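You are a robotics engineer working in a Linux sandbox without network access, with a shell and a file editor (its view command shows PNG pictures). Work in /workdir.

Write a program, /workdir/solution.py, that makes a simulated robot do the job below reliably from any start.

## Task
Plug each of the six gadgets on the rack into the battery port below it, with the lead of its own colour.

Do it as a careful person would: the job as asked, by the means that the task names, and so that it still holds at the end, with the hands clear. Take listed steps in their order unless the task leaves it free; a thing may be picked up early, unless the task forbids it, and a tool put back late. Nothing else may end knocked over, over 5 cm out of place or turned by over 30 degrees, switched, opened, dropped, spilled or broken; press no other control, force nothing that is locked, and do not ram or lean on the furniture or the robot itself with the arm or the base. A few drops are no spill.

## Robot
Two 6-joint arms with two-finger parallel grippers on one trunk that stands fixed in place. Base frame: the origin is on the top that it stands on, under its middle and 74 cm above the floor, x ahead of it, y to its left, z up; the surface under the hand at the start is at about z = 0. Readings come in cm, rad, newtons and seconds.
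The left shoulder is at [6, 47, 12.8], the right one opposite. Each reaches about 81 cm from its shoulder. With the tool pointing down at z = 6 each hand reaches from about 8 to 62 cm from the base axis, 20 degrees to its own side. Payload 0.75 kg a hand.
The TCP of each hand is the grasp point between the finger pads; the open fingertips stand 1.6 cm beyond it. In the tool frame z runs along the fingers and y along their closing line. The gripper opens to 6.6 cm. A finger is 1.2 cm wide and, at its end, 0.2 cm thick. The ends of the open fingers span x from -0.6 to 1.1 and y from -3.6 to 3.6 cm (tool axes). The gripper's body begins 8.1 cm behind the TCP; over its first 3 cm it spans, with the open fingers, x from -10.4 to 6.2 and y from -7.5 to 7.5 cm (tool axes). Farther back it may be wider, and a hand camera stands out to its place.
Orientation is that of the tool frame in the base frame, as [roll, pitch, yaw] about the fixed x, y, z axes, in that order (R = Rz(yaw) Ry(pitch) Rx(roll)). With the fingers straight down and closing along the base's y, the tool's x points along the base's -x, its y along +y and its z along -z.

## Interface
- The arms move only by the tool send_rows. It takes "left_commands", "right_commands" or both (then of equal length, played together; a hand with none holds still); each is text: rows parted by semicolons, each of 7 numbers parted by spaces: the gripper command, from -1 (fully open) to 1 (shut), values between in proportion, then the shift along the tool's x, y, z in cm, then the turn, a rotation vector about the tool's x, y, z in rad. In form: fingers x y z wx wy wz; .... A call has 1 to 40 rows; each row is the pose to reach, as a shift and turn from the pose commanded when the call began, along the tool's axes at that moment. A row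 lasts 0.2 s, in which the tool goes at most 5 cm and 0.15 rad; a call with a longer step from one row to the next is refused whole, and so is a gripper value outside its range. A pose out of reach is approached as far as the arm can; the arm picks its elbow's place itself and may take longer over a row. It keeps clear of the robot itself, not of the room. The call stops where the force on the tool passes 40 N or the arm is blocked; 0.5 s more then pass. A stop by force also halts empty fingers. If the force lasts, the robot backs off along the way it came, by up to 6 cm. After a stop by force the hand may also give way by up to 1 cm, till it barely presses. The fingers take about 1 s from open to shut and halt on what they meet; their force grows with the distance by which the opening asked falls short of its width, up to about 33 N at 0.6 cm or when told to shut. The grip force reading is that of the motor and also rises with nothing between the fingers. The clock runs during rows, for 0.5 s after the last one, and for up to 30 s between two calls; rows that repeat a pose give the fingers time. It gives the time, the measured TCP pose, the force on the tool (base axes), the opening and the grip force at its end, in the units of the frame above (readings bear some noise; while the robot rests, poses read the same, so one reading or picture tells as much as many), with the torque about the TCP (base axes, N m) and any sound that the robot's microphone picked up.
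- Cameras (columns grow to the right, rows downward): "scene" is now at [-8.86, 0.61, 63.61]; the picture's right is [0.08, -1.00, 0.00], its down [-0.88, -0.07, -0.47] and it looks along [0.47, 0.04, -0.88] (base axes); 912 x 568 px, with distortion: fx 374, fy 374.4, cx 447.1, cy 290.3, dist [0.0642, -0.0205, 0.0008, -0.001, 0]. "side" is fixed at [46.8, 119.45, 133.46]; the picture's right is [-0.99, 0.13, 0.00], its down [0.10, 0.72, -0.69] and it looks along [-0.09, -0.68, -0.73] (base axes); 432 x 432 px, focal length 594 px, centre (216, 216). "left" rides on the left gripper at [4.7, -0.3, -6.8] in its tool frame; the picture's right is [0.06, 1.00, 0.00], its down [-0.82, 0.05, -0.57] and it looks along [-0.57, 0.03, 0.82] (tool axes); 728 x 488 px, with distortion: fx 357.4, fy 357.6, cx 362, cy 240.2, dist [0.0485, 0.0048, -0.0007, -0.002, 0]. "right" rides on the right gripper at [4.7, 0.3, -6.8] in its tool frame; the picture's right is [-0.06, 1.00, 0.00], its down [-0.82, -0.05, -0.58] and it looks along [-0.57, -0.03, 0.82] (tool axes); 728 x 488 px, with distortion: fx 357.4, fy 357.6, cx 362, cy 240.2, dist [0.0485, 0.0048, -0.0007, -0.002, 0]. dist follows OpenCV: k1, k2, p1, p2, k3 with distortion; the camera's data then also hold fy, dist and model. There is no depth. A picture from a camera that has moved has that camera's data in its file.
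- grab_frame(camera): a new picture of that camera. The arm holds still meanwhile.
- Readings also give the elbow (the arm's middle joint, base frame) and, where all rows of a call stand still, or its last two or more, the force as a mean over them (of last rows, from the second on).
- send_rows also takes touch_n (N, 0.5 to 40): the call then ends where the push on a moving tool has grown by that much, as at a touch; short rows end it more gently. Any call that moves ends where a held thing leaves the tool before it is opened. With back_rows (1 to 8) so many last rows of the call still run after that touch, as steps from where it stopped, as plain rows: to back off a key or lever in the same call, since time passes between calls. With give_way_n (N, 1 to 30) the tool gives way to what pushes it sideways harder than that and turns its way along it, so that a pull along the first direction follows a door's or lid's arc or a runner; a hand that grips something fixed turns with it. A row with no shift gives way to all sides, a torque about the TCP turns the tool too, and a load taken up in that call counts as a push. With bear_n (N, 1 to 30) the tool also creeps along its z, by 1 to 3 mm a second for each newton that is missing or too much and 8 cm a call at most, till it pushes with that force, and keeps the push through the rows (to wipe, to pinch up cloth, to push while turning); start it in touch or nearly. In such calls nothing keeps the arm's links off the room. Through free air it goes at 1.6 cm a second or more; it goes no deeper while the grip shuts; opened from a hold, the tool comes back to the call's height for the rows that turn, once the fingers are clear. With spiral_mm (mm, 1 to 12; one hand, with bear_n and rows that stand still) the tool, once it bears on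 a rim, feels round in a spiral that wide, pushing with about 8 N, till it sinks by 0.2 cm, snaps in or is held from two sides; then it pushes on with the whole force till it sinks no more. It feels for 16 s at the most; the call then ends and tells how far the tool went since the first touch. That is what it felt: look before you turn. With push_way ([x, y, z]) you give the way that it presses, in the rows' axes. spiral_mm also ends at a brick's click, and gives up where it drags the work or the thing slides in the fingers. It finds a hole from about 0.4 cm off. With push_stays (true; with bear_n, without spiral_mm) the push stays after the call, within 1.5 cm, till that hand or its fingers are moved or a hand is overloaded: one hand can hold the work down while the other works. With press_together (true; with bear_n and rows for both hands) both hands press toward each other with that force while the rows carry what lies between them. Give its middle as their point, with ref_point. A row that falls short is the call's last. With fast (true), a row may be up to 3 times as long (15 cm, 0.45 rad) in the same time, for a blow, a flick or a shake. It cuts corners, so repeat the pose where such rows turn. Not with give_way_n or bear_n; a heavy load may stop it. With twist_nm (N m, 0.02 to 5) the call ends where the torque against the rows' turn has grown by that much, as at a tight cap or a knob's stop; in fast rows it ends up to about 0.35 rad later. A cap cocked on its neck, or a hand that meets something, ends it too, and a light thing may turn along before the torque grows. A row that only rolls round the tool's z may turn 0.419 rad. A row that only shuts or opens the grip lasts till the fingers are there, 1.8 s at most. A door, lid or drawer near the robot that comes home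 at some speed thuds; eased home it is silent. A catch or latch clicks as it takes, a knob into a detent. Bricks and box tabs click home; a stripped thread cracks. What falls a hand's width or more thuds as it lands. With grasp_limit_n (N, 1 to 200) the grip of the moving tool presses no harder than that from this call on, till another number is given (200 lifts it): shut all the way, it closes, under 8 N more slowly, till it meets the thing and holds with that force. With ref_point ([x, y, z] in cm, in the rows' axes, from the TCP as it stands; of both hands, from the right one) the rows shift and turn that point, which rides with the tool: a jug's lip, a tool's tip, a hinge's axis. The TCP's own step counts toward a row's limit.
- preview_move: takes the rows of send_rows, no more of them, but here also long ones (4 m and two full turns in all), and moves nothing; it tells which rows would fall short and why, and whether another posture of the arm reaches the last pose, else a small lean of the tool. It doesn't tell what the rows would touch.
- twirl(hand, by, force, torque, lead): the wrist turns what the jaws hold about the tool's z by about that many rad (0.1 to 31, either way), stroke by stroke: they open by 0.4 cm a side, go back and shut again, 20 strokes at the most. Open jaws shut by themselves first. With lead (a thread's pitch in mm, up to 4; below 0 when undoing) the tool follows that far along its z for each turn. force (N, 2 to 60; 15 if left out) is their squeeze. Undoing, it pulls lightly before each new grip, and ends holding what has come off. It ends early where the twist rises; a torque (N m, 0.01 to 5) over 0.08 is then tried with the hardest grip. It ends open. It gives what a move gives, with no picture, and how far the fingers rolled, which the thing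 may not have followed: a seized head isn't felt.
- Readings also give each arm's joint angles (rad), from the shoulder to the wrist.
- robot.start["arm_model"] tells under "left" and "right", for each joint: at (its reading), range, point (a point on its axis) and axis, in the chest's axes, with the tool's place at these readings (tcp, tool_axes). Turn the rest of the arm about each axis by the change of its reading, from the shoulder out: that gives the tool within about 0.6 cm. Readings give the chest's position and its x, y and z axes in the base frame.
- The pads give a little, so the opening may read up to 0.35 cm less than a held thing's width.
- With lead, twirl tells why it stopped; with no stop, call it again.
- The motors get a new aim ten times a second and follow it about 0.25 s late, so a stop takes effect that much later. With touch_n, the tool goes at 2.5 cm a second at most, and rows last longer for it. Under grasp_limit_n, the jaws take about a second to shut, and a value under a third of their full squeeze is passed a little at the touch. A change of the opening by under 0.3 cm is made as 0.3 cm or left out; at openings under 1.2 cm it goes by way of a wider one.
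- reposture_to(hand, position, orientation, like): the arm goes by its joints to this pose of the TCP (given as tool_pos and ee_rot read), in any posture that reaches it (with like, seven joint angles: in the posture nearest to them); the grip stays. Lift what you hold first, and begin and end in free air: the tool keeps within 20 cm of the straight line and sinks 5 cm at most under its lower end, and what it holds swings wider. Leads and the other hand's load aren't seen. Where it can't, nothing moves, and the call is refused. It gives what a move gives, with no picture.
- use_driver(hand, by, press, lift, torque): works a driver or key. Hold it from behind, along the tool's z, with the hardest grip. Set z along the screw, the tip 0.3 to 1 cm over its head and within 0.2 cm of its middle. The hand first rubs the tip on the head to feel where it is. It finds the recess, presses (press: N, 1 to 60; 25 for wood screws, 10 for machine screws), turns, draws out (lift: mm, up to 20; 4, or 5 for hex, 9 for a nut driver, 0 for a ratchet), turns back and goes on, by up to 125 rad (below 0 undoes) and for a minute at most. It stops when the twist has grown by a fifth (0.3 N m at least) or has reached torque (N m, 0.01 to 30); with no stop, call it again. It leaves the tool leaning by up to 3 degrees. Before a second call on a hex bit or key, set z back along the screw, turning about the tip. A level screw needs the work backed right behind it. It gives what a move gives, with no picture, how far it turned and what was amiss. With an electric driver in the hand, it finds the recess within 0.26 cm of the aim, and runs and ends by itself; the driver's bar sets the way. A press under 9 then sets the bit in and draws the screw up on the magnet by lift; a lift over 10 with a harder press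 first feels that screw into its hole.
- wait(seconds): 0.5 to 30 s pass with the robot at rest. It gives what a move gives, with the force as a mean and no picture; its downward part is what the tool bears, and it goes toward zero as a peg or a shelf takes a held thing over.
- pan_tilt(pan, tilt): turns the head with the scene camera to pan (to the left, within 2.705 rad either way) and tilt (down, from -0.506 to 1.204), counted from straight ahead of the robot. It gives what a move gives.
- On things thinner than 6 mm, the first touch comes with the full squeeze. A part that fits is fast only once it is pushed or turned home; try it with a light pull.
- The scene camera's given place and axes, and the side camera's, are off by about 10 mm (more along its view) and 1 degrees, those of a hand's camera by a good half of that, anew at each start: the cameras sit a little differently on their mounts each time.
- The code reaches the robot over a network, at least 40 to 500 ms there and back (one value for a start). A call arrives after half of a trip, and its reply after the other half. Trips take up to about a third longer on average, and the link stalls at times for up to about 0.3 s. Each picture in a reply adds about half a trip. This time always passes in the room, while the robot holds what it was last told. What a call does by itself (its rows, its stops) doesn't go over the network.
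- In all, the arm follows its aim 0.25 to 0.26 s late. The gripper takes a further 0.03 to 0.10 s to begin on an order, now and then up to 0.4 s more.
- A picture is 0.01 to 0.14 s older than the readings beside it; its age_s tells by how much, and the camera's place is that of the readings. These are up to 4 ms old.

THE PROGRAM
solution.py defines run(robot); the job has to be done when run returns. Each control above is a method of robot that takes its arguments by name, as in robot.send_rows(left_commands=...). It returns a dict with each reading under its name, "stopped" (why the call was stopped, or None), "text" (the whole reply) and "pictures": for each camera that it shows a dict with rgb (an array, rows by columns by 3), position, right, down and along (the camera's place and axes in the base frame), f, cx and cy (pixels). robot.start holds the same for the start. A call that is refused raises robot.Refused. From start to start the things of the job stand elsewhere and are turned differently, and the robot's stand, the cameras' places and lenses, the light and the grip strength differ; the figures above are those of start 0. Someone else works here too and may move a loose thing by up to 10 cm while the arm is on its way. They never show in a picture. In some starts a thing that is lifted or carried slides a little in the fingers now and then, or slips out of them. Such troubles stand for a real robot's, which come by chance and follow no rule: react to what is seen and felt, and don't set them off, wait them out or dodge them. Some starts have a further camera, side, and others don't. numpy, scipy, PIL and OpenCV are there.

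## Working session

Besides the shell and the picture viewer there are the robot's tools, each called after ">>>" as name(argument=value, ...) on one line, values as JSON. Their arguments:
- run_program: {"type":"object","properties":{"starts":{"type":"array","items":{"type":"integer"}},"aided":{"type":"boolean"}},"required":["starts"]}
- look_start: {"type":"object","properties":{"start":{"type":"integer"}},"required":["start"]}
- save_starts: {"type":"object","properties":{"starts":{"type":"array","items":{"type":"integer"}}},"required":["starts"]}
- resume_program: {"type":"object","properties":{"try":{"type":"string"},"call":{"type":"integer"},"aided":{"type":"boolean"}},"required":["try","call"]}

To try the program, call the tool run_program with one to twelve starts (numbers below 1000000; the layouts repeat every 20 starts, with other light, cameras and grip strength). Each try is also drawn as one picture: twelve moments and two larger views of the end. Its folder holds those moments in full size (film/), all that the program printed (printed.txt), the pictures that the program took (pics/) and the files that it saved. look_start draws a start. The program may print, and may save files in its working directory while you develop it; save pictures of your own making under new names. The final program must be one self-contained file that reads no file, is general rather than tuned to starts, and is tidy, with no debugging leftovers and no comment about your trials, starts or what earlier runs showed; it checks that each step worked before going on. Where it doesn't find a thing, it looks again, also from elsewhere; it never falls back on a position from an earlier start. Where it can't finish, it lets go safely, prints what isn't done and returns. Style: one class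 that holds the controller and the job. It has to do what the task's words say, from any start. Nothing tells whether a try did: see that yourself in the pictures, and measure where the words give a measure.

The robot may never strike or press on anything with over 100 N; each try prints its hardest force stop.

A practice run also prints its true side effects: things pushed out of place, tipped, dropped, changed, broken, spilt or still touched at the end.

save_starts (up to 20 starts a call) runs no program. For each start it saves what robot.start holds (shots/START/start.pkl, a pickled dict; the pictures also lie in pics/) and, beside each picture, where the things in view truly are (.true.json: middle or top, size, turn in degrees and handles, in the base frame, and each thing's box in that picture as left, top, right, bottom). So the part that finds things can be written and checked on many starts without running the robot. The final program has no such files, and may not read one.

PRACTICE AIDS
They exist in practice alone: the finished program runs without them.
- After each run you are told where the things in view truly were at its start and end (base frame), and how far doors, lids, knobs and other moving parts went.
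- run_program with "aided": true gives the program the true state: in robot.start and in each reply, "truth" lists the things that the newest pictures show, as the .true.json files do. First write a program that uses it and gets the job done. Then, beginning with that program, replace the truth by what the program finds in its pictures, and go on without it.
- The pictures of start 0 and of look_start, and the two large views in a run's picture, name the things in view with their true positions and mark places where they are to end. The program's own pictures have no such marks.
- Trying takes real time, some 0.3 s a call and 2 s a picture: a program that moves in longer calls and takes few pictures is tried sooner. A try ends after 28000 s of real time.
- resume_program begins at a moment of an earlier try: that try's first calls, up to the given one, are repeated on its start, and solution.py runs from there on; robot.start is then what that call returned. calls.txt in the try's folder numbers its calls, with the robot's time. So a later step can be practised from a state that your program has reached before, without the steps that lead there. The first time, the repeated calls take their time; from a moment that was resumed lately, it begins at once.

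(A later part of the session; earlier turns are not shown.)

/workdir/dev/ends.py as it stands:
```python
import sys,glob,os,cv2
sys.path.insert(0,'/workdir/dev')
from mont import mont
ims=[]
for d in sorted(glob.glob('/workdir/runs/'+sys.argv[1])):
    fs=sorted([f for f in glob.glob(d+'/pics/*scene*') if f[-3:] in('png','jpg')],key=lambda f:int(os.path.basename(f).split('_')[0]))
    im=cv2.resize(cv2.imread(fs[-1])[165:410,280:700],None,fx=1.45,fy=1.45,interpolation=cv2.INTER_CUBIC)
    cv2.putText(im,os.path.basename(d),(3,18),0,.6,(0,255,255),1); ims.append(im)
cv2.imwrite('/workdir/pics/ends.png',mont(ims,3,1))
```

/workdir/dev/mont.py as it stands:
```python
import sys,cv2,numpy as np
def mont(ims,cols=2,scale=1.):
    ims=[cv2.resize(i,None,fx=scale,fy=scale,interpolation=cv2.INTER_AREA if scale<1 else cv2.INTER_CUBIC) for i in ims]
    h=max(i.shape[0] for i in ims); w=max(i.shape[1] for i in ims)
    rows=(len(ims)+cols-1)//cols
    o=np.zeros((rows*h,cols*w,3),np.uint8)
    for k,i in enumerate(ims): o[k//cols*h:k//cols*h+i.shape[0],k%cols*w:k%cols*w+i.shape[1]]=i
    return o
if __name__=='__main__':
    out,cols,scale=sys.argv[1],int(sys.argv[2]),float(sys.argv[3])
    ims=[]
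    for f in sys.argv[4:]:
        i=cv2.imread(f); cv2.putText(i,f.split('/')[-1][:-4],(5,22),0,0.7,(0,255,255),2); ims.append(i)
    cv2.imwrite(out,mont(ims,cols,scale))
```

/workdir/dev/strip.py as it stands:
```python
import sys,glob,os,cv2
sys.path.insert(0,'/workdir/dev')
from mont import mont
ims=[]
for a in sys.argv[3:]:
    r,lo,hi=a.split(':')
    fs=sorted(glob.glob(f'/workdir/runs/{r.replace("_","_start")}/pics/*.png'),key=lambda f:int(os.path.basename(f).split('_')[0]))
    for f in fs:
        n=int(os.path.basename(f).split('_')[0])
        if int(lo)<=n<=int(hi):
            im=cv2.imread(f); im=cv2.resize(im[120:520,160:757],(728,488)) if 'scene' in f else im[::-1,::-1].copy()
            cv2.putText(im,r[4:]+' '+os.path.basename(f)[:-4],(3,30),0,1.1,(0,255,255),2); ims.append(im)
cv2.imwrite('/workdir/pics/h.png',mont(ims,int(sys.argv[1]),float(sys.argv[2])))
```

View /workdir/pics/g.png

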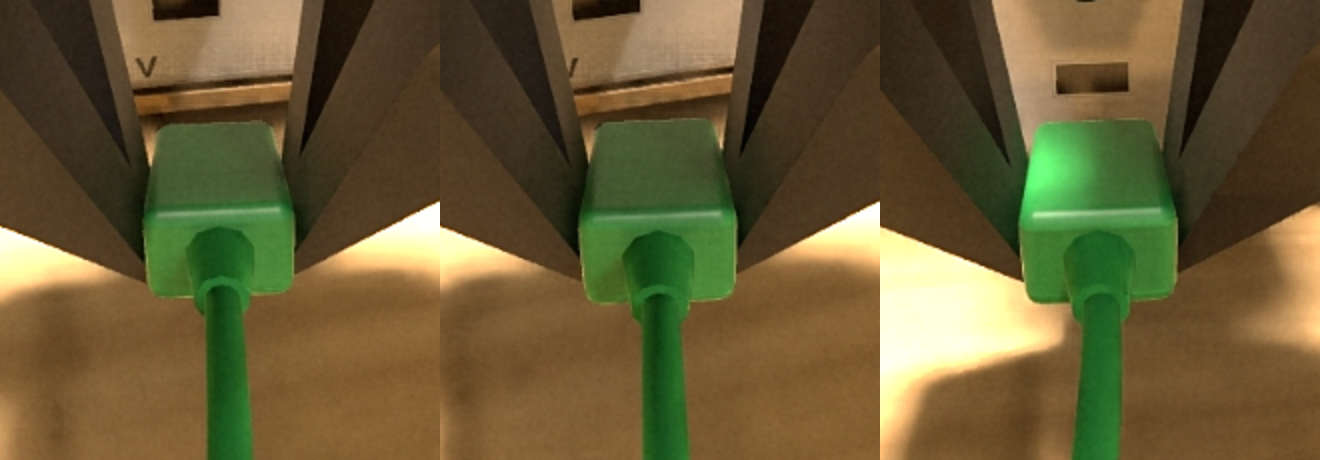

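>>> run_program(starts=[698998,893842,121083,620767,420685,533726,61919,359112,82379,80292,784843,72726])

```text
start 698998: the program ran to its end; ended at 941 s after 532 calls; force stops 0; side effects: none; picture: runs/045_start698998/film.png
truly, at the start (base frame, cm): orange lead middle [34.2, 27.8, 0.9]; orange wide plug middle [48.0, 28.0, 1.2], turned -94.0 degrees; orange round plug middle [40.2, 25.7, 1.2], turned -94.0 degrees; red lead middle [32.4, -36.5, 0.9]; red wide plug middle [46.0, -34.5, 1.2], turned -86.0 degrees; red narrow plug middle [38.5, -37.8, 1.2], turned -86.0 degrees; blue lead middle [34.9, 40.0, 0.9]; blue wide plug middle [48.7, 40.2, 1.2], turned -94.0 degrees; blue narrow plug middle [40.8, 37.9, 1.2], turned -94.0 degrees; white lead middle [32.8, -42.5, 0.9]; white wide plug middle [46.4, -40.5, 1.2], turned -86.0 degrees; white narrow plug middle [38.9, -43.9, 1.2], turned -86.0 degrees; green lead middle [34.6, 34.0, 0.9]; green wide plug middle [48.3, 34.1, 1.2], turned -94.0 degrees; green narrow plug middle [40.5, 31.8, 1.2], turned -94.0 degrees; yellow lead middle [32.0, -30.4, 0.9]
truly, at the end (base frame, cm): orange lead middle [27.9, 12.8, 4.2]; orange wide plug middle [34.5, 15.7, 3.0], turned -90.0 degrees; orange round plug middle [38.3, 15.7, 8.8], turned -90.0 degrees; red lead middle [27.9, 6.3, 3.6]; red wide plug middle [34.6, 9.3, 3.0], turned -92.0 degrees; red narrow plug middle [38.2, 9.1, 7.9], turned -84.0 degrees; blue lead middle [28.1, -1.2, 3.7]; blue wide plug middle [34.6, 1.6, 3.0], turned -91.0 degrees; blue narrow plug middle [38.3, 1.6, 7.9], turned -87.0 degrees; white lead middle [28.2, -8.8, 4.0]; white wide plug middle [34.7, -5.6, 3.0], turned -92.0 degrees; white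 narrow plug middle [38.4, -5.8, 8.1], turned -86.0 degrees; green lead middle [28.3, -16.0, 3.4]; green wide plug middle [34.7, -12.9, 3.0], turned -92.0 degrees; green narrow plug middle [38.4, -13.2, 7.9], turned -83.0 degrees; yellow lead middle [28.2, -23.1, 4.1]
orange wide plug: stopped in row 10 (left hand): the held thing left the tool; the commanded pose is now the measured one
All six gadgets are plugged in.

start 893842: the program ran to its end; ended at 845 s after 467 calls; force stops 0; side effects: none; picture: runs/045_start893842/film.png
truly, at the start (base frame, cm): orange lead middle [33.8, 17.7, 0.9]; orange wide plug middle [47.4, 19.7, 1.2], turned -86.0 degrees; orange round plug middle [40.1, 16.4, 1.2], turned -86.0 degrees; red lead middle [31.2, -46.0, 0.9]; red wide plug middle [45.0, -45.8, 1.2], turned -94.0 degrees; red narrow plug middle [37.1, -48.1, 1.2], turned -94.0 degrees; blue lead middle [33.0, 29.9, 0.9]; blue wide plug middle [46.6, 31.8, 1.2], turned -86.0 degrees; blue narrow plug middle [39.1, 28.5, 1.2], turned -86.0 degrees; white lead middle [30.8, -52.0, 0.9]; white wide plug middle [44.6, -51.9, 1.2], turned -94.0 degrees; white narrow plug middle [36.7, -54.2, 1.2], turned -94.0 degrees; green lead middle [33.4, 23.8, 0.9]; green wide plug middle [47.0, 25.8, 1.2], turned -86.0 degrees; green narrow plug middle [39.5, 22.5, 1.2], turned -86.0 degrees; yellow lead middle [31.7, -39.9, 0.9]
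truly, at the end (base frame, cm): orange lead middle [26.3, 2.7, 4.3]; orange wide plug middle [32.7, 6.0, 3.0], turned -87.0 degrees; orange round plug middle [36.5, 6.1, 8.9], turned -86.0 degrees; red lead middle [26.6, -3.7, 3.6]; red wide plug middle [33.1, -0.4, 3.0], turned -87.0 degrees; red narrow plug middle [36.8, -0.3, 7.9], turned -84.0 degrees; blue lead middle [27.3, -11.3, 3.6]; blue wide plug middle [33.5, -7.9, 3.0], turned -91.0 degrees; blue narrow plug middle [37.3, -8.0, 7.9], turned -83.0 degrees; white lead middle [27.8, -18.7, 4.0]; white wide plug middle [34.1, -15.2, 3.0], turned -90.0 degrees; white narrow plug middle [37.8, -15.3, 8.1], turned -83.0 degrees; green lead middle [28.3, -25.7, 3.6]; green wide plug middle [34.6, -22.5, 3.0], turned -90.0 degrees; green narrow plug middle [38.3, -22.4, 7.9], turned -83.0 degrees; yellow lead middle [28.7, -33.1, 4.1]
All six gadgets are plugged in.

start 121083: the program ran to its end; ended at 827 s after 453 calls; force stops 0; side effects: none; picture: runs/045_start121083/film.png
truly, at the start (base frame, cm): orange lead middle [26.5, 30.6, 0.9]; orange wide plug middle [40.2, 32.4, 1.2], turned -87.0 degrees; orange round plug middle [32.8, 29.2, 1.2], turned -87.0 degrees; red lead middle [28.0, -32.1, 0.9]; red wide plug middle [41.8, -32.0, 1.2], turned -94.0 degrees; red narrow plug middle [33.9, -34.3, 1.2], turned -94.0 degrees; blue lead middle [25.9, 42.9, 0.9]; blue wide plug middle [39.6, 44.6, 1.2], turned -87.0 degrees; blue narrow plug middle [32.0, 41.4, 1.2], turned -87.0 degrees; white lead middle [27.6, -38.1, 0.9]; white wide plug middle [41.4, -38.1, 1.2], turned -94.0 degrees; white narrow plug middle [33.5, -40.3, 1.2], turned -94.0 degrees; green lead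 middle [26.2, 36.8, 0.9]; green wide plug middle [39.9, 38.5, 1.2], turned -87.0 degrees; green narrow plug middle [32.3, 35.3, 1.2], turned -87.0 degrees; yellow lead middle [28.5, -26.0, 0.9]
truly, at the end (base frame, cm): orange lead middle [21.8, 17.4, 4.3]; orange wide plug middle [28.2, 20.5, 3.0], turned -90.0 degrees; orange round plug middle [32.1, 20.6, 8.8], turned -89.0 degrees; red lead middle [21.6, 11.3, 3.7]; red wide plug middle [28.3, 14.2, 3.0], turned -91.0 degrees; red narrow plug middle [32.0, 14.1, 7.9], turned -87.0 degrees; blue lead middle [21.7, 3.8, 3.9]; blue wide plug middle [28.3, 6.6, 3.0], turned -92.0 degrees; blue narrow plug middle [32.1, 6.5, 7.9], turned -88.0 degrees; white lead middle [21.9, -3.8, 4.1]; white wide plug middle [28.4, -0.7, 3.0], turned -93.0 degrees; white narrow plug middle [32.1, -0.9, 8.1], turned -87.0 degrees; green lead middle [22.2, -11.5, 3.3]; green wide plug middle [28.5, -8.0, 3.0], turned -92.0 degrees; green narrow plug middle [32.1, -8.4, 7.8], turned -80.0 degrees; yellow lead middle [22.0, -18.2, 4.1]
All six gadgets are plugged in.

start 620767: the program ran to its end; ended at 912 s after 441 calls; force stops 0; side effects: none; picture: runs/045_start620767/film.png
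truly, at the start (base frame, cm): orange lead middle [31.0, 26.8, 0.9]; orange wide plug middle [44.8, 27.5, 1.2], turned -92.0 degrees; orange round plug middle [37.1, 24.9, 1.2], turned -92.0 degrees; red lead middle [34.9, -37.2, 0.9]; red wide plug middle [48.6, -35.7, 1.2], turned -89.0 degrees; red narrow plug middle [40.9, -38.7, 1.2], turned -88.0 degrees; blue lead middle [31.4, 39.1, 0.9]; blue wide plug middle [45.2, 39.6, 1.2], turned -92.0 degrees; blue narrow plug middle [37.4, 37.1, 1.2], turned -92.0 degrees; white lead middle [35.1, -43.2, 0.9]; white wide plug middle [48.8, -41.8, 1.2], turned -89.0 degrees; white narrow plug middle [41.1, -44.8, 1.2], turned -88.0 degrees; green lead middle [31.2, 33.0, 0.9]; green wide plug middle [45.0, 33.5, 1.2], turned -92.0 degrees; green narrow plug middle [37.1, 31.0, 1.2], turned -92.0 degrees; yellow lead middle [34.7, -31.1, 0.9]
truly, at the end (base frame, cm): orange lead middle [28.9, 13.9, 4.1]; orange wide plug middle [35.6, 16.5, 3.0], turned -94.0 degrees; orange round plug middle [39.3, 16.3, 8.8], turned -93.0 degrees; red lead middle [28.3, 7.9, 3.6]; red wide plug middle [35.1, 10.1, 3.0], turned -97.0 degrees; red narrow plug middle [38.9, 9.8, 7.9], turned -91.0 degrees; blue lead middle [28.0, 0.0, 3.7]; blue wide plug middle [34.7, 2.5, 3.0], turned -96.0 degrees; blue narrow plug middle [38.4, 2.1, 7.9], turned -90.0 degrees; white lead middle [27.5, -7.4, 4.0]; white wide plug middle [34.2, -4.8, 3.0], turned -96.0 degrees; white narrow plug middle [37.9, -5.3, 8.1], turned -91.0 degrees; green lead middle [27.2, -14.7, 3.5]; green wide plug middle [33.8, -12.0, 3.0], turned -96.0 degrees; green narrow plug middle [37.4, -12.5, 7.9], turned -90.0 degrees; yellow lead middle [26.6, -21.9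, 4.1]
All six gadgets are plugged in.

start 420685: the program ran to its end; ended at 996 s after 500 calls; force stops 0; side effects: none; picture: runs/045_start420685/film.png
truly, at the start (base frame, cm): orange lead middle [32.1, 27.5, 0.9]; orange wide plug middle [45.8, 29.1, 1.2], turned -88.0 degrees; orange round plug middle [38.3, 26.0, 1.2], turned -88.0 degrees; red lead middle [32.8, -37.2, 0.9]; red wide plug middle [46.5, -36.5, 1.2], turned -92.0 degrees; red narrow plug middle [38.7, -39.1, 1.2], turned -92.0 degrees; blue lead middle [31.7, 39.8, 0.9]; blue wide plug middle [45.4, 41.3, 1.2], turned -88.0 degrees; blue narrow plug middle [37.8, 38.2, 1.2], turned -88.0 degrees; white lead middle [32.6, -43.2, 0.9]; white wide plug middle [46.4, -42.6, 1.2], turned -92.0 degrees; white narrow plug middle [38.5, -45.2, 1.2], turned -92.0 degrees; green lead middle [31.9, 33.7, 0.9]; green wide plug middle [45.6, 35.2, 1.2], turned -88.0 degrees; green narrow plug middle [38.0, 32.1, 1.2], turned -88.0 degrees; yellow lead middle [32.9, -31.1, 0.9]
truly, at the end (base frame, cm): orange lead middle [26.7, 13.0, 4.4]; orange wide plug middle [33.2, 15.9, 3.0], turned -92.0 degrees; orange round plug middle [37.1, 15.8, 8.8], turned -91.0 degrees; red lead middle [26.4, 7.0, 3.7]; red wide plug middle [33.2, 9.5, 3.0], turned -94.0 degrees; red narrow plug middle [36.9, 9.4, 7.9], turned -89.0 degrees; blue lead middle [26.5, -0.9, 3.7]; blue wide plug middle [33.1, 1.9, 3.0], turned -93.0 degrees; blue narrow plug middle [36.8, 1.7, 7.9], turned -88.0 degrees; white lead middle [26.4, -8.3, 4.1]; white wide plug middle [33.0, -5.4, 3.0], turned -92.0 degrees; white narrow plug middle [36.7, -5.7, 8.1], turned -88.0 degrees; green lead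 middle [26.4, -15.6, 3.5]; green wide plug middle [32.9, -12.7, 3.0], turned -93.0 degrees; green narrow plug middle [36.6, -13.0, 7.9], turned -87.0 degrees; yellow lead middle [26.2, -23.1, 4.2]
All six gadgets are plugged in.

start 533726: the program ran to its end; ended at 907 s after 476 calls; force stops 0; side effects: none; picture: runs/045_start533726/film.png
truly, at the start (base frame, cm): orange lead middle [25.8, 39.7, 0.9]; orange wide plug middle [39.6, 39.4, 1.2], turned -96.0 degrees; orange round plug middle [31.8, 37.4, 1.2], turned -96.0 degrees; red lead middle [27.6, -26.4, 0.9]; red wide plug middle [41.4, -25.9, 1.2], turned -92.0 degrees; red narrow plug middle [33.5, -28.4, 1.2], turned -92.0 degrees; blue lead middle [27.1, 51.9, 0.9]; blue wide plug middle [40.8, 51.5, 1.2], turned -96.0 degrees; blue narrow plug middle [32.9, 49.5, 1.2], turned -96.0 degrees; white lead middle [27.4, -32.5, 0.9]; white wide plug middle [41.1, -32.0, 1.2], turned -92.0 degrees; white narrow plug middle [33.3, -34.5, 1.2], turned -92.0 degrees; green lead middle [26.5, 45.8, 0.9]; green wide plug middle [40.2, 45.5, 1.2], turned -96.0 degrees; green narrow plug middle [32.2, 43.5, 1.2], turned -96.0 degrees; yellow lead middle [27.9, -20.4, 0.9]
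truly, at the end (base frame, cm): orange lead middle [18.6, 23.5, 4.5]; orange wide plug middle [25.1, 26.7, 3.0], turned -89.0 degrees; orange round plug middle [29.0, 26.7, 8.9], turned -88.0 degrees; red lead middle [18.6, 17.5, 3.7]; red wide plug middle [25.2, 20.3, 3.0], turned -93.0 degrees; red narrow plug middle [29.0, 20.3, 7.9], turned -86.0 degrees; blue lead middle [18.9, 9.8, 3.9]; blue wide plug middle [25.5, 12.7, 3.0], turned -90.0 degrees; blue narrow plug middle [29.1, 12.7, 7.9], turned -86.0 degrees; white lead middle [19.2, 2.4, 4.1]; white wide plug middle [25.8, 5.4, 3.0], turned -90.0 degrees; white narrow plug middle [29.4, 5.3, 8.1], turned -86.0 degrees; green lead middle [20.0, -5.3, 3.0]; green wide plug middle [26.0, -1.9, 3.0], turned -91.0 degrees; green narrow plug middle [29.7, -2.0, 7.9], turned -86.0 degrees; yellow lead middle [19.8, -12.4, 4.1]
All six gadgets are plugged in.

start 61919: the program ran to its end; ended at 1026 s after 448 calls; force stops 0; side effects: none; picture: runs/045_start61919/film.png
truly, at the start (base frame, cm): orange lead middle [34.6, 23.7, 0.9]; orange wide plug middle [48.4, 24.9, 1.2], turned -89.0 degrees; orange round plug middle [40.8, 22.0, 1.2], turned -89.0 degrees; red lead middle [35.5, -41.4, 0.9]; red wide plug middle [49.3, -40.6, 1.2], turned -91.0 degrees; red narrow plug middle [41.5, -43.3, 1.2], turned -91.0 degrees; blue lead middle [34.5, 35.9, 0.9]; blue wide plug middle [48.2, 37.1, 1.2], turned -89.0 degrees; blue narrow plug middle [40.5, 34.2, 1.2], turned -89.0 degrees; white lead middle [35.4, -47.5, 0.9]; white wide plug middle [49.1, -46.7, 1.2], turned -91.0 degrees; white narrow plug middle [41.4, -49.4, 1.2], turned -91.0 degrees; green lead middle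 [34.6, 29.8, 0.9]; green wide plug middle [48.3, 31.0, 1.2], turned -89.0 degrees; green narrow plug middle [40.6, 28.1, 1.2], turned -89.0 degrees; yellow lead middle [35.7, -35.3, 0.9]
truly, at the end (base frame, cm): orange lead middle [23.9, 8.5, 4.3]; orange wide plug middle [30.3, 11.8, 3.0], turned -88.0 degrees; orange round plug middle [34.1, 12.0, 8.8], turned -87.0 degrees; red lead middle [24.0, 2.5, 3.7]; red wide plug middle [30.6, 5.5, 3.0], turned -90.0 degrees; red narrow plug middle [34.3, 5.6, 7.9], turned -85.0 degrees; blue lead middle [24.5, -5.5, 3.7]; blue wide plug middle [31.0, -2.1, 3.0], turned -88.0 degrees; blue narrow plug middle [34.6, -2.2, 7.9], turned -83.0 degrees; white lead middle [24.9, -12.7, 4.0]; white wide plug middle [31.3, -9.4, 3.0], turned -90.0 degrees; white narrow plug middle [35.0, -9.5, 8.1], turned -83.0 degrees; green lead middle [25.4, -20.3, 3.5]; green wide plug middle [31.7, -16.7, 3.0], turned -90.0 degrees; green narrow plug middle [35.3, -17.0, 7.9], turned -79.0 degrees; yellow lead middle [25.6, -27.1, 4.1]
All six gadgets are plugged in.

start 359112: the program ran to its end; ended at 887 s after 477 calls; force stops 0; side effects: none; picture: runs/045_start359112/film.png
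truly, at the start (base frame, cm): orange lead middle [34.1, 28.5, 0.9]; orange wide plug middle [47.8, 28.5, 1.2], turned -95.0 degrees; orange round plug middle [40.0, 26.3, 1.2], turned -95.0 degrees; red lead middle [32.1, -35.9, 0.9]; red wide plug middle [45.9, -35.9, 1.2], turned -95.0 degrees; red narrow plug middle [37.9, -38.1, 1.2], turned -94.0 degrees; blue lead middle [35.1, 40.7, 0.9]; blue wide plug middle [48.9, 40.6, 1.2], turned -95.0 degrees; blue narrow plug middle [40.9, 38.5, 1.2], turned -95.0 degrees; white lead middle [31.6, -41.9, 0.9]; white wide plug middle [45.4, -42.0, 1.2], turned -95.0 degrees; white narrow plug middle [37.5, -44.2, 1.2], turned -95.0 degrees; green lead middle [34.6, 34.7, 0.9]; green wide plug middle [48.4, 34.5, 1.2], turned -95.0 degrees; green narrow plug middle [40.4, 32.4, 1.2], turned -95.0 degrees; yellow lead middle [32.6, -29.8, 0.9]
truly, at the end (base frame, cm): orange lead middle [26.8, 12.5, 4.2]; orange wide plug middle [33.2, 15.8, 3.0], turned -89.0 degrees; orange round plug middle [37.0, 15.8, 8.8], turned -87.0 degrees; red lead middle [26.9, 6.3, 3.7]; red wide plug middle [33.4, 9.4, 3.0], turned -90.0 degrees; red narrow plug middle [37.1, 9.4, 7.9], turned -86.0 degrees; blue lead middle [27.1, -1.5, 3.7]; blue wide plug middle [33.7, 1.8, 3.0], turned -89.0 degrees; blue narrow plug middle [37.2, 1.6, 7.9], turned -84.0 degrees; white lead middle [27.6, -8.9, 4.0]; white wide plug middle [34.0, -5.6, 3.0], turned -89.0 degrees; white narrow plug middle [37.7, -5.6, 8.1], turned -85.0 degrees; green lead middle [27.8, -16.1, 3.6]; green wide plug middle [34.3, -12.8, 3.0], turned -89.0 degrees; green narrow plug middle [37.8, -13.0, 7.9], turned -83.0 degrees; yellow lead middle [28.1, -23.5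, 4.2]
All six gadgets are plugged in.

start 82379: the program ran to its end; ended at 968 s after 470 calls; force stops 0; side effects: none; picture: runs/045_start82379/film.png
truly, at the start (base frame, cm): orange lead middle [34.6, 23.7, 0.9]; orange wide plug middle [48.4, 24.9, 1.2], turned -89.0 degrees; orange round plug middle [40.8, 22.0, 1.2], turned -89.0 degrees; red lead middle [35.5, -41.4, 0.9]; red wide plug middle [49.3, -40.6, 1.2], turned -91.0 degrees; red narrow plug middle [41.5, -43.3, 1.2], turned -91.0 degrees; blue lead middle [34.5, 35.9, 0.9]; blue wide plug middle [48.2, 37.1, 1.2], turned -89.0 degrees; blue narrow plug middle [40.5, 34.2, 1.2], turned -89.0 degrees; white lead middle [35.4, -47.5, 0.9]; white wide plug middle [49.1, -46.7, 1.2], turned -91.0 degrees; white narrow plug middle [41.4, -49.4, 1.2], turned -91.0 degrees; green lead middle [34.6, 29.8, 0.9]; green wide plug middle [48.3, 31.0, 1.2], turned -89.0 degrees; green narrow plug middle [40.6, 28.1, 1.2], turned -89.0 degrees; yellow lead middle [35.7, -35.3, 0.9]
truly, at the end (base frame, cm): orange lead middle [23.9, 8.5, 4.2]; orange wide plug middle [30.3, 11.8, 3.0], turned -87.0 degrees; orange round plug middle [34.1, 12.0, 8.8], turned -87.0 degrees; red lead middle [24.0, 2.3, 3.8]; red wide plug middle [30.6, 5.4, 3.0], turned -88.0 degrees; red narrow plug middle [34.3, 5.5, 7.9], turned -85.0 degrees; blue lead middle [24.5, -5.3, 3.7]; blue wide plug middle [31.0, -2.1, 3.0], turned -88.0 degrees; blue narrow plug middle [34.7, -2.2, 7.9], turned -85.0 degrees; white lead middle [24.9, -12.6, 4.0]; white wide plug middle [31.3, -9.4, 3.0], turned -91.0 degrees; white narrow plug middle [35.0, -9.5, 8.1], turned -85.0 degrees; green lead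 middle [25.5, -20.1, 3.3]; green wide plug middle [31.7, -16.7, 3.0], turned -90.0 degrees; green narrow plug middle [35.4, -16.8, 7.9], turned -83.0 degrees; yellow lead middle [25.7, -27.4, 4.2]
All six gadgets are plugged in.

start 80292: the program ran to its end; ended at 984 s after 504 calls; force stops 0; side effects: none; picture: runs/045_start80292/film.png
truly, at the start (base frame, cm): orange lead middle [34.1, 28.5, 0.9]; orange wide plug middle [47.8, 28.5, 1.2], turned -95.0 degrees; orange round plug middle [40.0, 26.3, 1.2], turned -95.0 degrees; red lead middle [32.1, -35.9, 0.9]; red wide plug middle [45.9, -35.9, 1.2], turned -95.0 degrees; red narrow plug middle [37.9, -38.1, 1.2], turned -94.0 degrees; blue lead middle [35.1, 40.7, 0.9]; blue wide plug middle [48.9, 40.6, 1.2], turned -95.0 degrees; blue narrow plug middle [40.9, 38.5, 1.2], turned -95.0 degrees; white lead middle [31.6, -41.9, 0.9]; white wide plug middle [45.4, -42.0, 1.2], turned -95.0 degrees; white narrow plug middle [37.5, -44.2, 1.2], turned -95.0 degrees; green lead middle [34.6, 34.7, 0.9]; green wide plug middle [48.4, 34.5, 1.2], turned -95.0 degrees; green narrow plug middle [40.4, 32.4, 1.2], turned -95.0 degrees; yellow lead middle [32.6, -29.8, 0.9]
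truly, at the end (base frame, cm): orange lead middle [26.8, 12.4, 4.3]; orange wide plug middle [33.1, 15.8, 3.0], turned -89.0 degrees; orange round plug middle [37.1, 15.8, 8.8], turned -87.0 degrees; red lead middle [26.8, 6.5, 3.7]; red wide plug middle [33.4, 9.4, 3.0], turned -92.0 degrees; red narrow plug middle [37.1, 9.5, 7.9], turned -87.0 degrees; blue lead middle [27.2, -1.3, 3.9]; blue wide plug middle [33.7, 1.8, 3.0], turned -90.0 degrees; blue narrow plug middle [37.4, 1.9, 7.9], turned -87.0 degrees; white lead middle [27.5, -8.7, 4.0]; white wide plug middle [34.0, -5.5, 3.0], turned -90.0 degrees; white narrow plug middle [37.7, -5.6, 8.1], turned -85.0 degrees; green lead middle [27.6, -15.8, 3.7]; green wide plug middle [34.3, -12.8, 3.0], turned -90.0 degrees; green narrow plug middle [37.8, -12.9, 7.9], turned -85.0 degrees; yellow lead middle [28.0, -23.2, 4.1]
yellow wide plug: stopped in row 10 (right hand): the held thing left the tool; the commanded pose is now the measured one
All six gadgets are plugged in.

start 784843: the program ran to its end; ended at 966 s after 518 calls; force stops 0; side effects: none; picture: runs/045_start784843/film.png
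truly, at the start (base frame, cm): orange lead middle [26.5, 30.6, 0.9]; orange wide plug middle [40.2, 32.4, 1.2], turned -87.0 degrees; orange round plug middle [32.8, 29.2, 1.2], turned -87.0 degrees; red lead middle [28.0, -32.1, 0.9]; red wide plug middle [41.8, -32.0, 1.2], turned -94.0 degrees; red narrow plug middle [33.9, -34.3, 1.2], turned -94.0 degrees; blue lead middle [25.9, 42.9, 0.9]; blue wide plug middle [39.6, 44.6, 1.2], turned -87.0 degrees; blue narrow plug middle [32.0, 41.4, 1.2], turned -87.0 degrees; white lead middle [27.6, -38.1, 0.9]; white wide plug middle [41.4, -38.1, 1.2], turned -94.0 degrees; white narrow plug middle [33.5, -40.3, 1.2], turned -94.0 degrees; green lead middle [26.2, 36.8, 0.9]; green wide plug middle [39.9, 38.5, 1.2], turned -87.0 degrees; green narrow plug middle [32.3, 35.3, 1.2], turned -87.0 degrees; yellow lead middle [28.5, -26.0, 0.9]
truly, at the end (base frame, cm): orange lead middle [21.7, 17.5, 4.3]; orange wide plug middle [28.2, 20.6, 3.0], turned -91.0 degrees; orange round plug middle [32.1, 20.5, 8.8], turned -89.0 degrees; red lead middle [21.5, 11.8, 3.5]; red wide plug middle [28.3, 14.3, 3.0], turned -94.0 degrees; red narrow plug middle [32.0, 14.2, 7.9], turned -87.0 degrees; blue lead middle [21.8, 3.6, 3.8]; blue wide plug middle [28.4, 6.6, 3.0], turned -91.0 degrees; blue narrow plug middle [32.1, 6.5, 7.9], turned -88.0 degrees; white lead middle [21.9, -3.8, 4.1]; white wide plug middle [28.4, -0.7, 3.0], turned -92.0 degrees; white narrow plug middle [32.1, -0.9, 8.1], turned -87.0 degrees; green lead middle [22.2, -10.9, 3.0]; green wide plug middle [28.5, -8.0, 3.0], turned -91.0 degrees; green narrow plug middle [32.2, -8.3, 7.9], turned -86.0 degrees; yellow lead middle [22.0, -18.5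, 4.2]
red narrow plug: it has slid in the fingers
All six gadgets are plugged in.

start 72726: the program ran to its end; ended at 824 s after 446 calls; force stops 0; side effects: none; picture: runs/045_start72726/film.png
truly, at the start (base frame, cm): orange lead middle [25.8, 39.7, 0.9]; orange wide plug middle [39.6, 39.4, 1.2], turned -96.0 degrees; orange round plug middle [31.8, 37.4, 1.2], turned -96.0 degrees; red lead middle [27.6, -26.4, 0.9]; red wide plug middle [41.4, -25.9, 1.2], turned -92.0 degrees; red narrow plug middle [33.5, -28.4, 1.2], turned -92.0 degrees; blue lead middle [27.1, 51.9, 0.9]; blue wide plug middle [40.8, 51.5, 1.2], turned -96.0 degrees; blue narrow plug middle [32.9, 49.5, 1.2], turned -96.0 degrees; white lead middle [27.4, -32.5, 0.9]; white wide plug middle [41.1, -32.0, 1.2], turned -92.0 degrees; white narrow plug middle [33.3, -34.5, 1.2], turned -92.0 degrees; green lead middle [26.5, 45.8, 0.9]; green wide plug middle [40.2, 45.5, 1.2], turned -96.0 degrees; green narrow plug middle [32.2, 43.5, 1.2], turned -96.0 degrees; yellow lead middle [27.9, -20.4, 0.9]
truly, at the end (base frame, cm): orange lead middle [18.5, 23.6, 4.4]; orange wide plug middle [25.1, 26.7, 3.0], turned -90.0 degrees; orange round plug middle [28.9, 26.8, 8.8], turned -88.0 degrees; red lead middle [18.7, 17.4, 3.8]; red wide plug middle [25.3, 20.3, 3.0], turned -90.0 degrees; red narrow plug middle [29.0, 20.4, 7.9], turned -87.0 degrees; blue lead middle [18.9, 9.7, 3.9]; blue wide plug middle [25.5, 12.7, 3.0], turned -90.0 degrees; blue narrow plug middle [29.2, 12.7, 7.9], turned -86.0 degrees; white lead middle [19.3, 2.2, 4.1]; white wide plug middle [25.8, 5.4, 3.0], turned -90.0 degrees; white narrow plug middle [29.4, 5.3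, 8.1], turned -85.0 degrees; green lead middle [19.8, -5.1, 3.0]; green wide plug middle [26.0, -2.0, 3.0], turned -89.0 degrees; green narrow plug middle [29.6, -2.1, 7.9], turned -86.0 degrees; yellow lead middle [19.8, -12.5, 4.2]
All six gadgets are plugged in.
```

```bash
cd /workdir && python3 dev/ends.py '045*'; python3 dev/strip.py 7 0.36 045_784843:375:445 045_698998:420:475 045_80292:105:150
```

```text
(no output)
```

View /workdir/pics/ends.png

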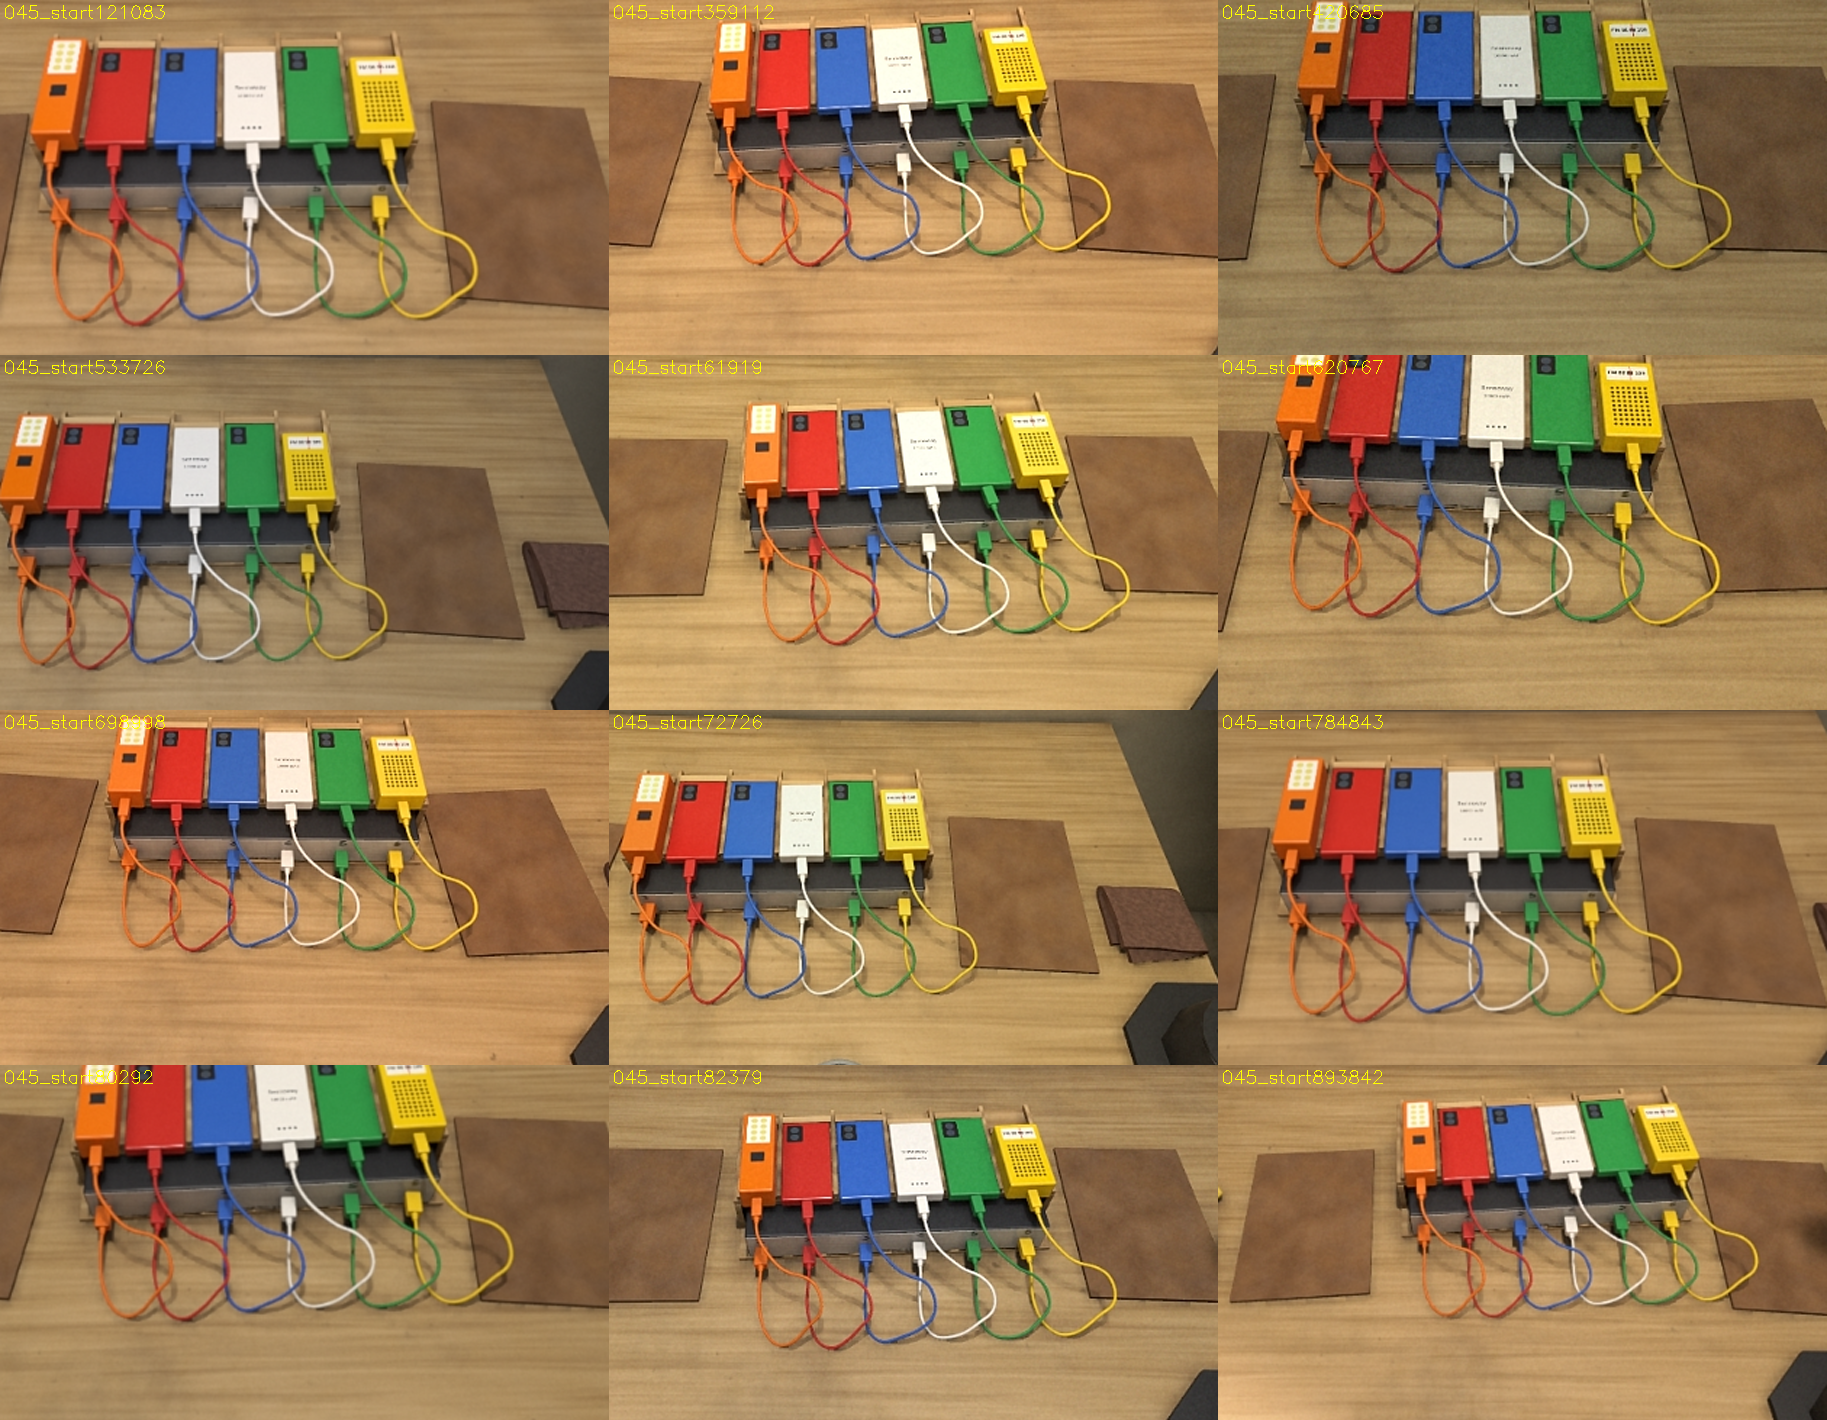

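View /workdir/pics/h.png

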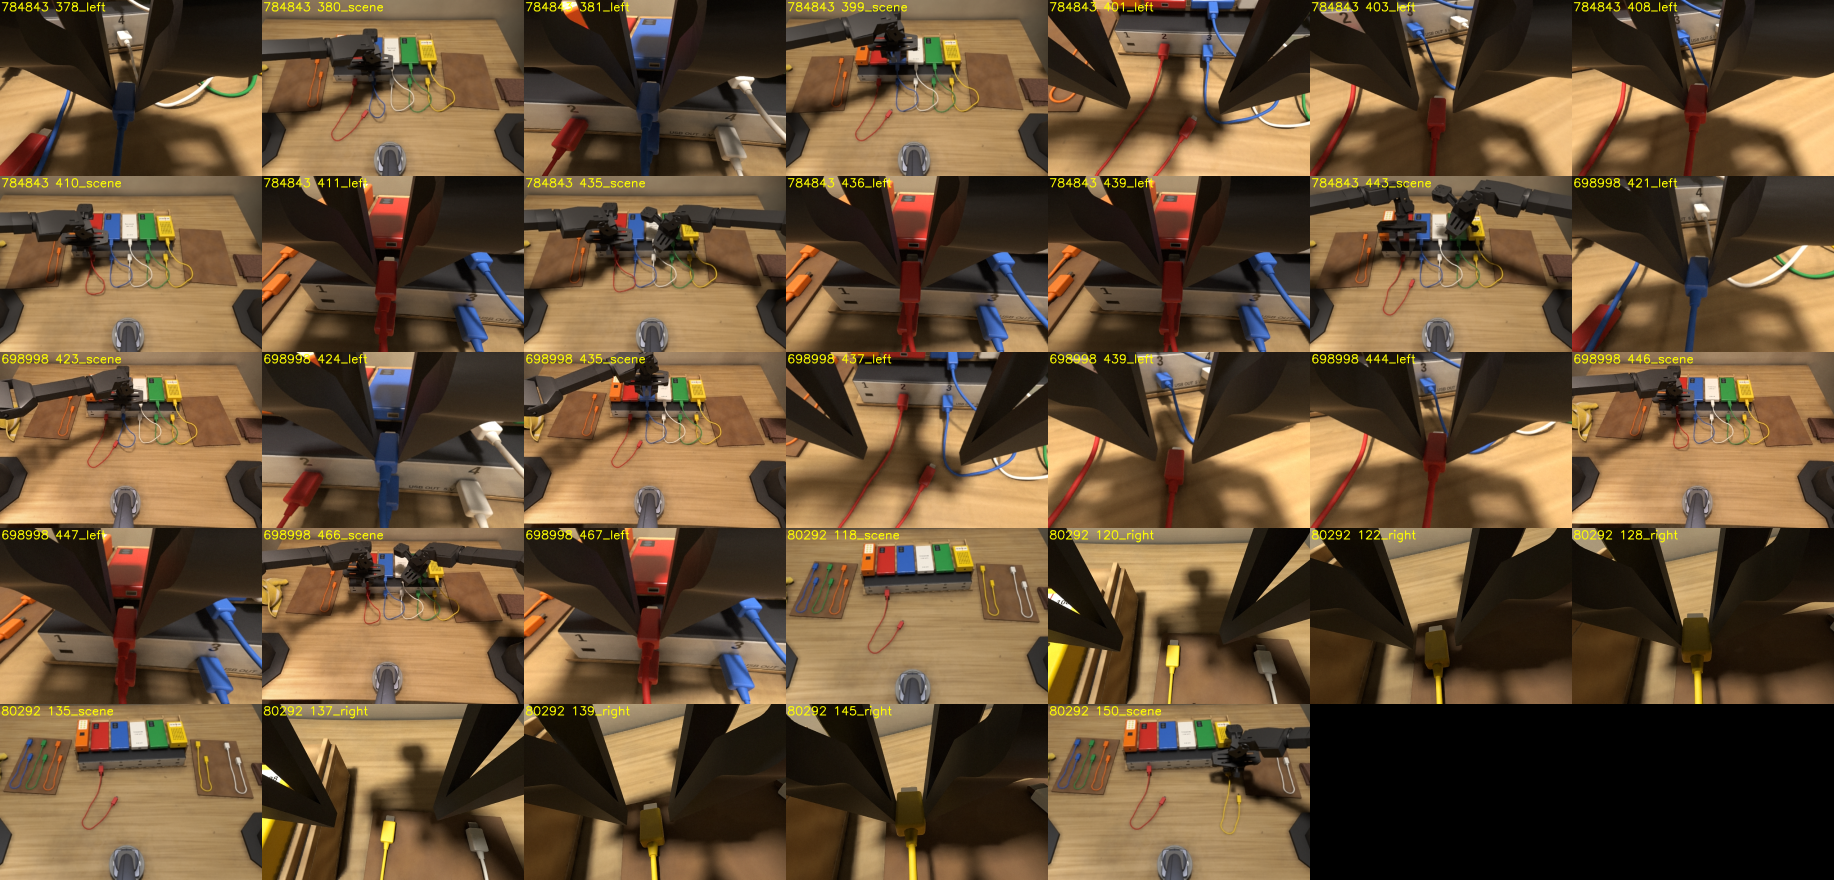

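```bash
cd /workdir && cmp solution.py solution_v043.py && echo same && python -m py_compile solution.py && echo compiles && wc -l solution.py && grep -nE "open\(|pickle|np\.load|imwrite|truth" solution.py; grep -nE "^(class|def) " solution.py
```

```text
same
compiles
1258 solution.py
92:def pose(xyz=(0, 0, 0), rotvec=(0, 0, 0)):
100:def twist(frame):
105:def gap(start, end):
110:def moved(frame, shift=(0, 0, 0), turn=(0, 0, 0)):
117:def carry(frame, points):
121:def heading(frame):
125:def hand_pose(xyz, yaw=0.0, tilt=0.0):
130:def solve(misfit, x, spread, tolerances=(30, 10, 4, 2, 2)):
144:def make_chain(model, chest):
153:def forward(chain, q, with_jacobian=False):
165:def inverse(chain, goal, q):
176:def softness(chain, q):
184:def make_view(picture):
193:def project(view, points, camera=None):
204:def sample(image, pixels):
209:def inside(view, pixels, margin=1):
213:def peak_offset(before, peak, after):
217:def chroma(rgb):
222:def likeness(rgb, colour, wood):
230:def colour_map(view, colour):
241:def rest_height(plug):
246:def spot_plugs(view, colour, middle, reach, count=4):
277:def plug_outline(size, eye, pale):
304:def plug_edges(view, colour, plug, outline, span, surely_there=False):
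331:def fit_outline(view, colour, kind, start, spread, spans=(0.6, 0.3, 0.12), surely_there=False):
355:def fit_plug(view, colour, kind, start, spread):
366:def sits_still(first, later, plug):
379:def port_of(colour, kind):
383:def face_grid(half_width, half_height):
389:def make_marks():
410:def contrast_weights(colour):
417:def match_mark(view, mark, span):
438:def sight_rack(view, spans, spread=(1.5, 1.5, 1.5, 0.07, 0.07, 0.07), least=0.75):
456:def mark_at(point):
460:def drags_gadget(view, colour, kind):
465:def sight_port(view, port):
475:def search_table(score, start, stages):
491:def spot_rack(view):
508:def rack_shift(first, later, known):
527:def shows_plugged(first, later, colour, kind):
542:def table_colour(view):
551:def spot_fingertips(views, mount):
573:class LeadPlugger:
1257:def run(robot):
```

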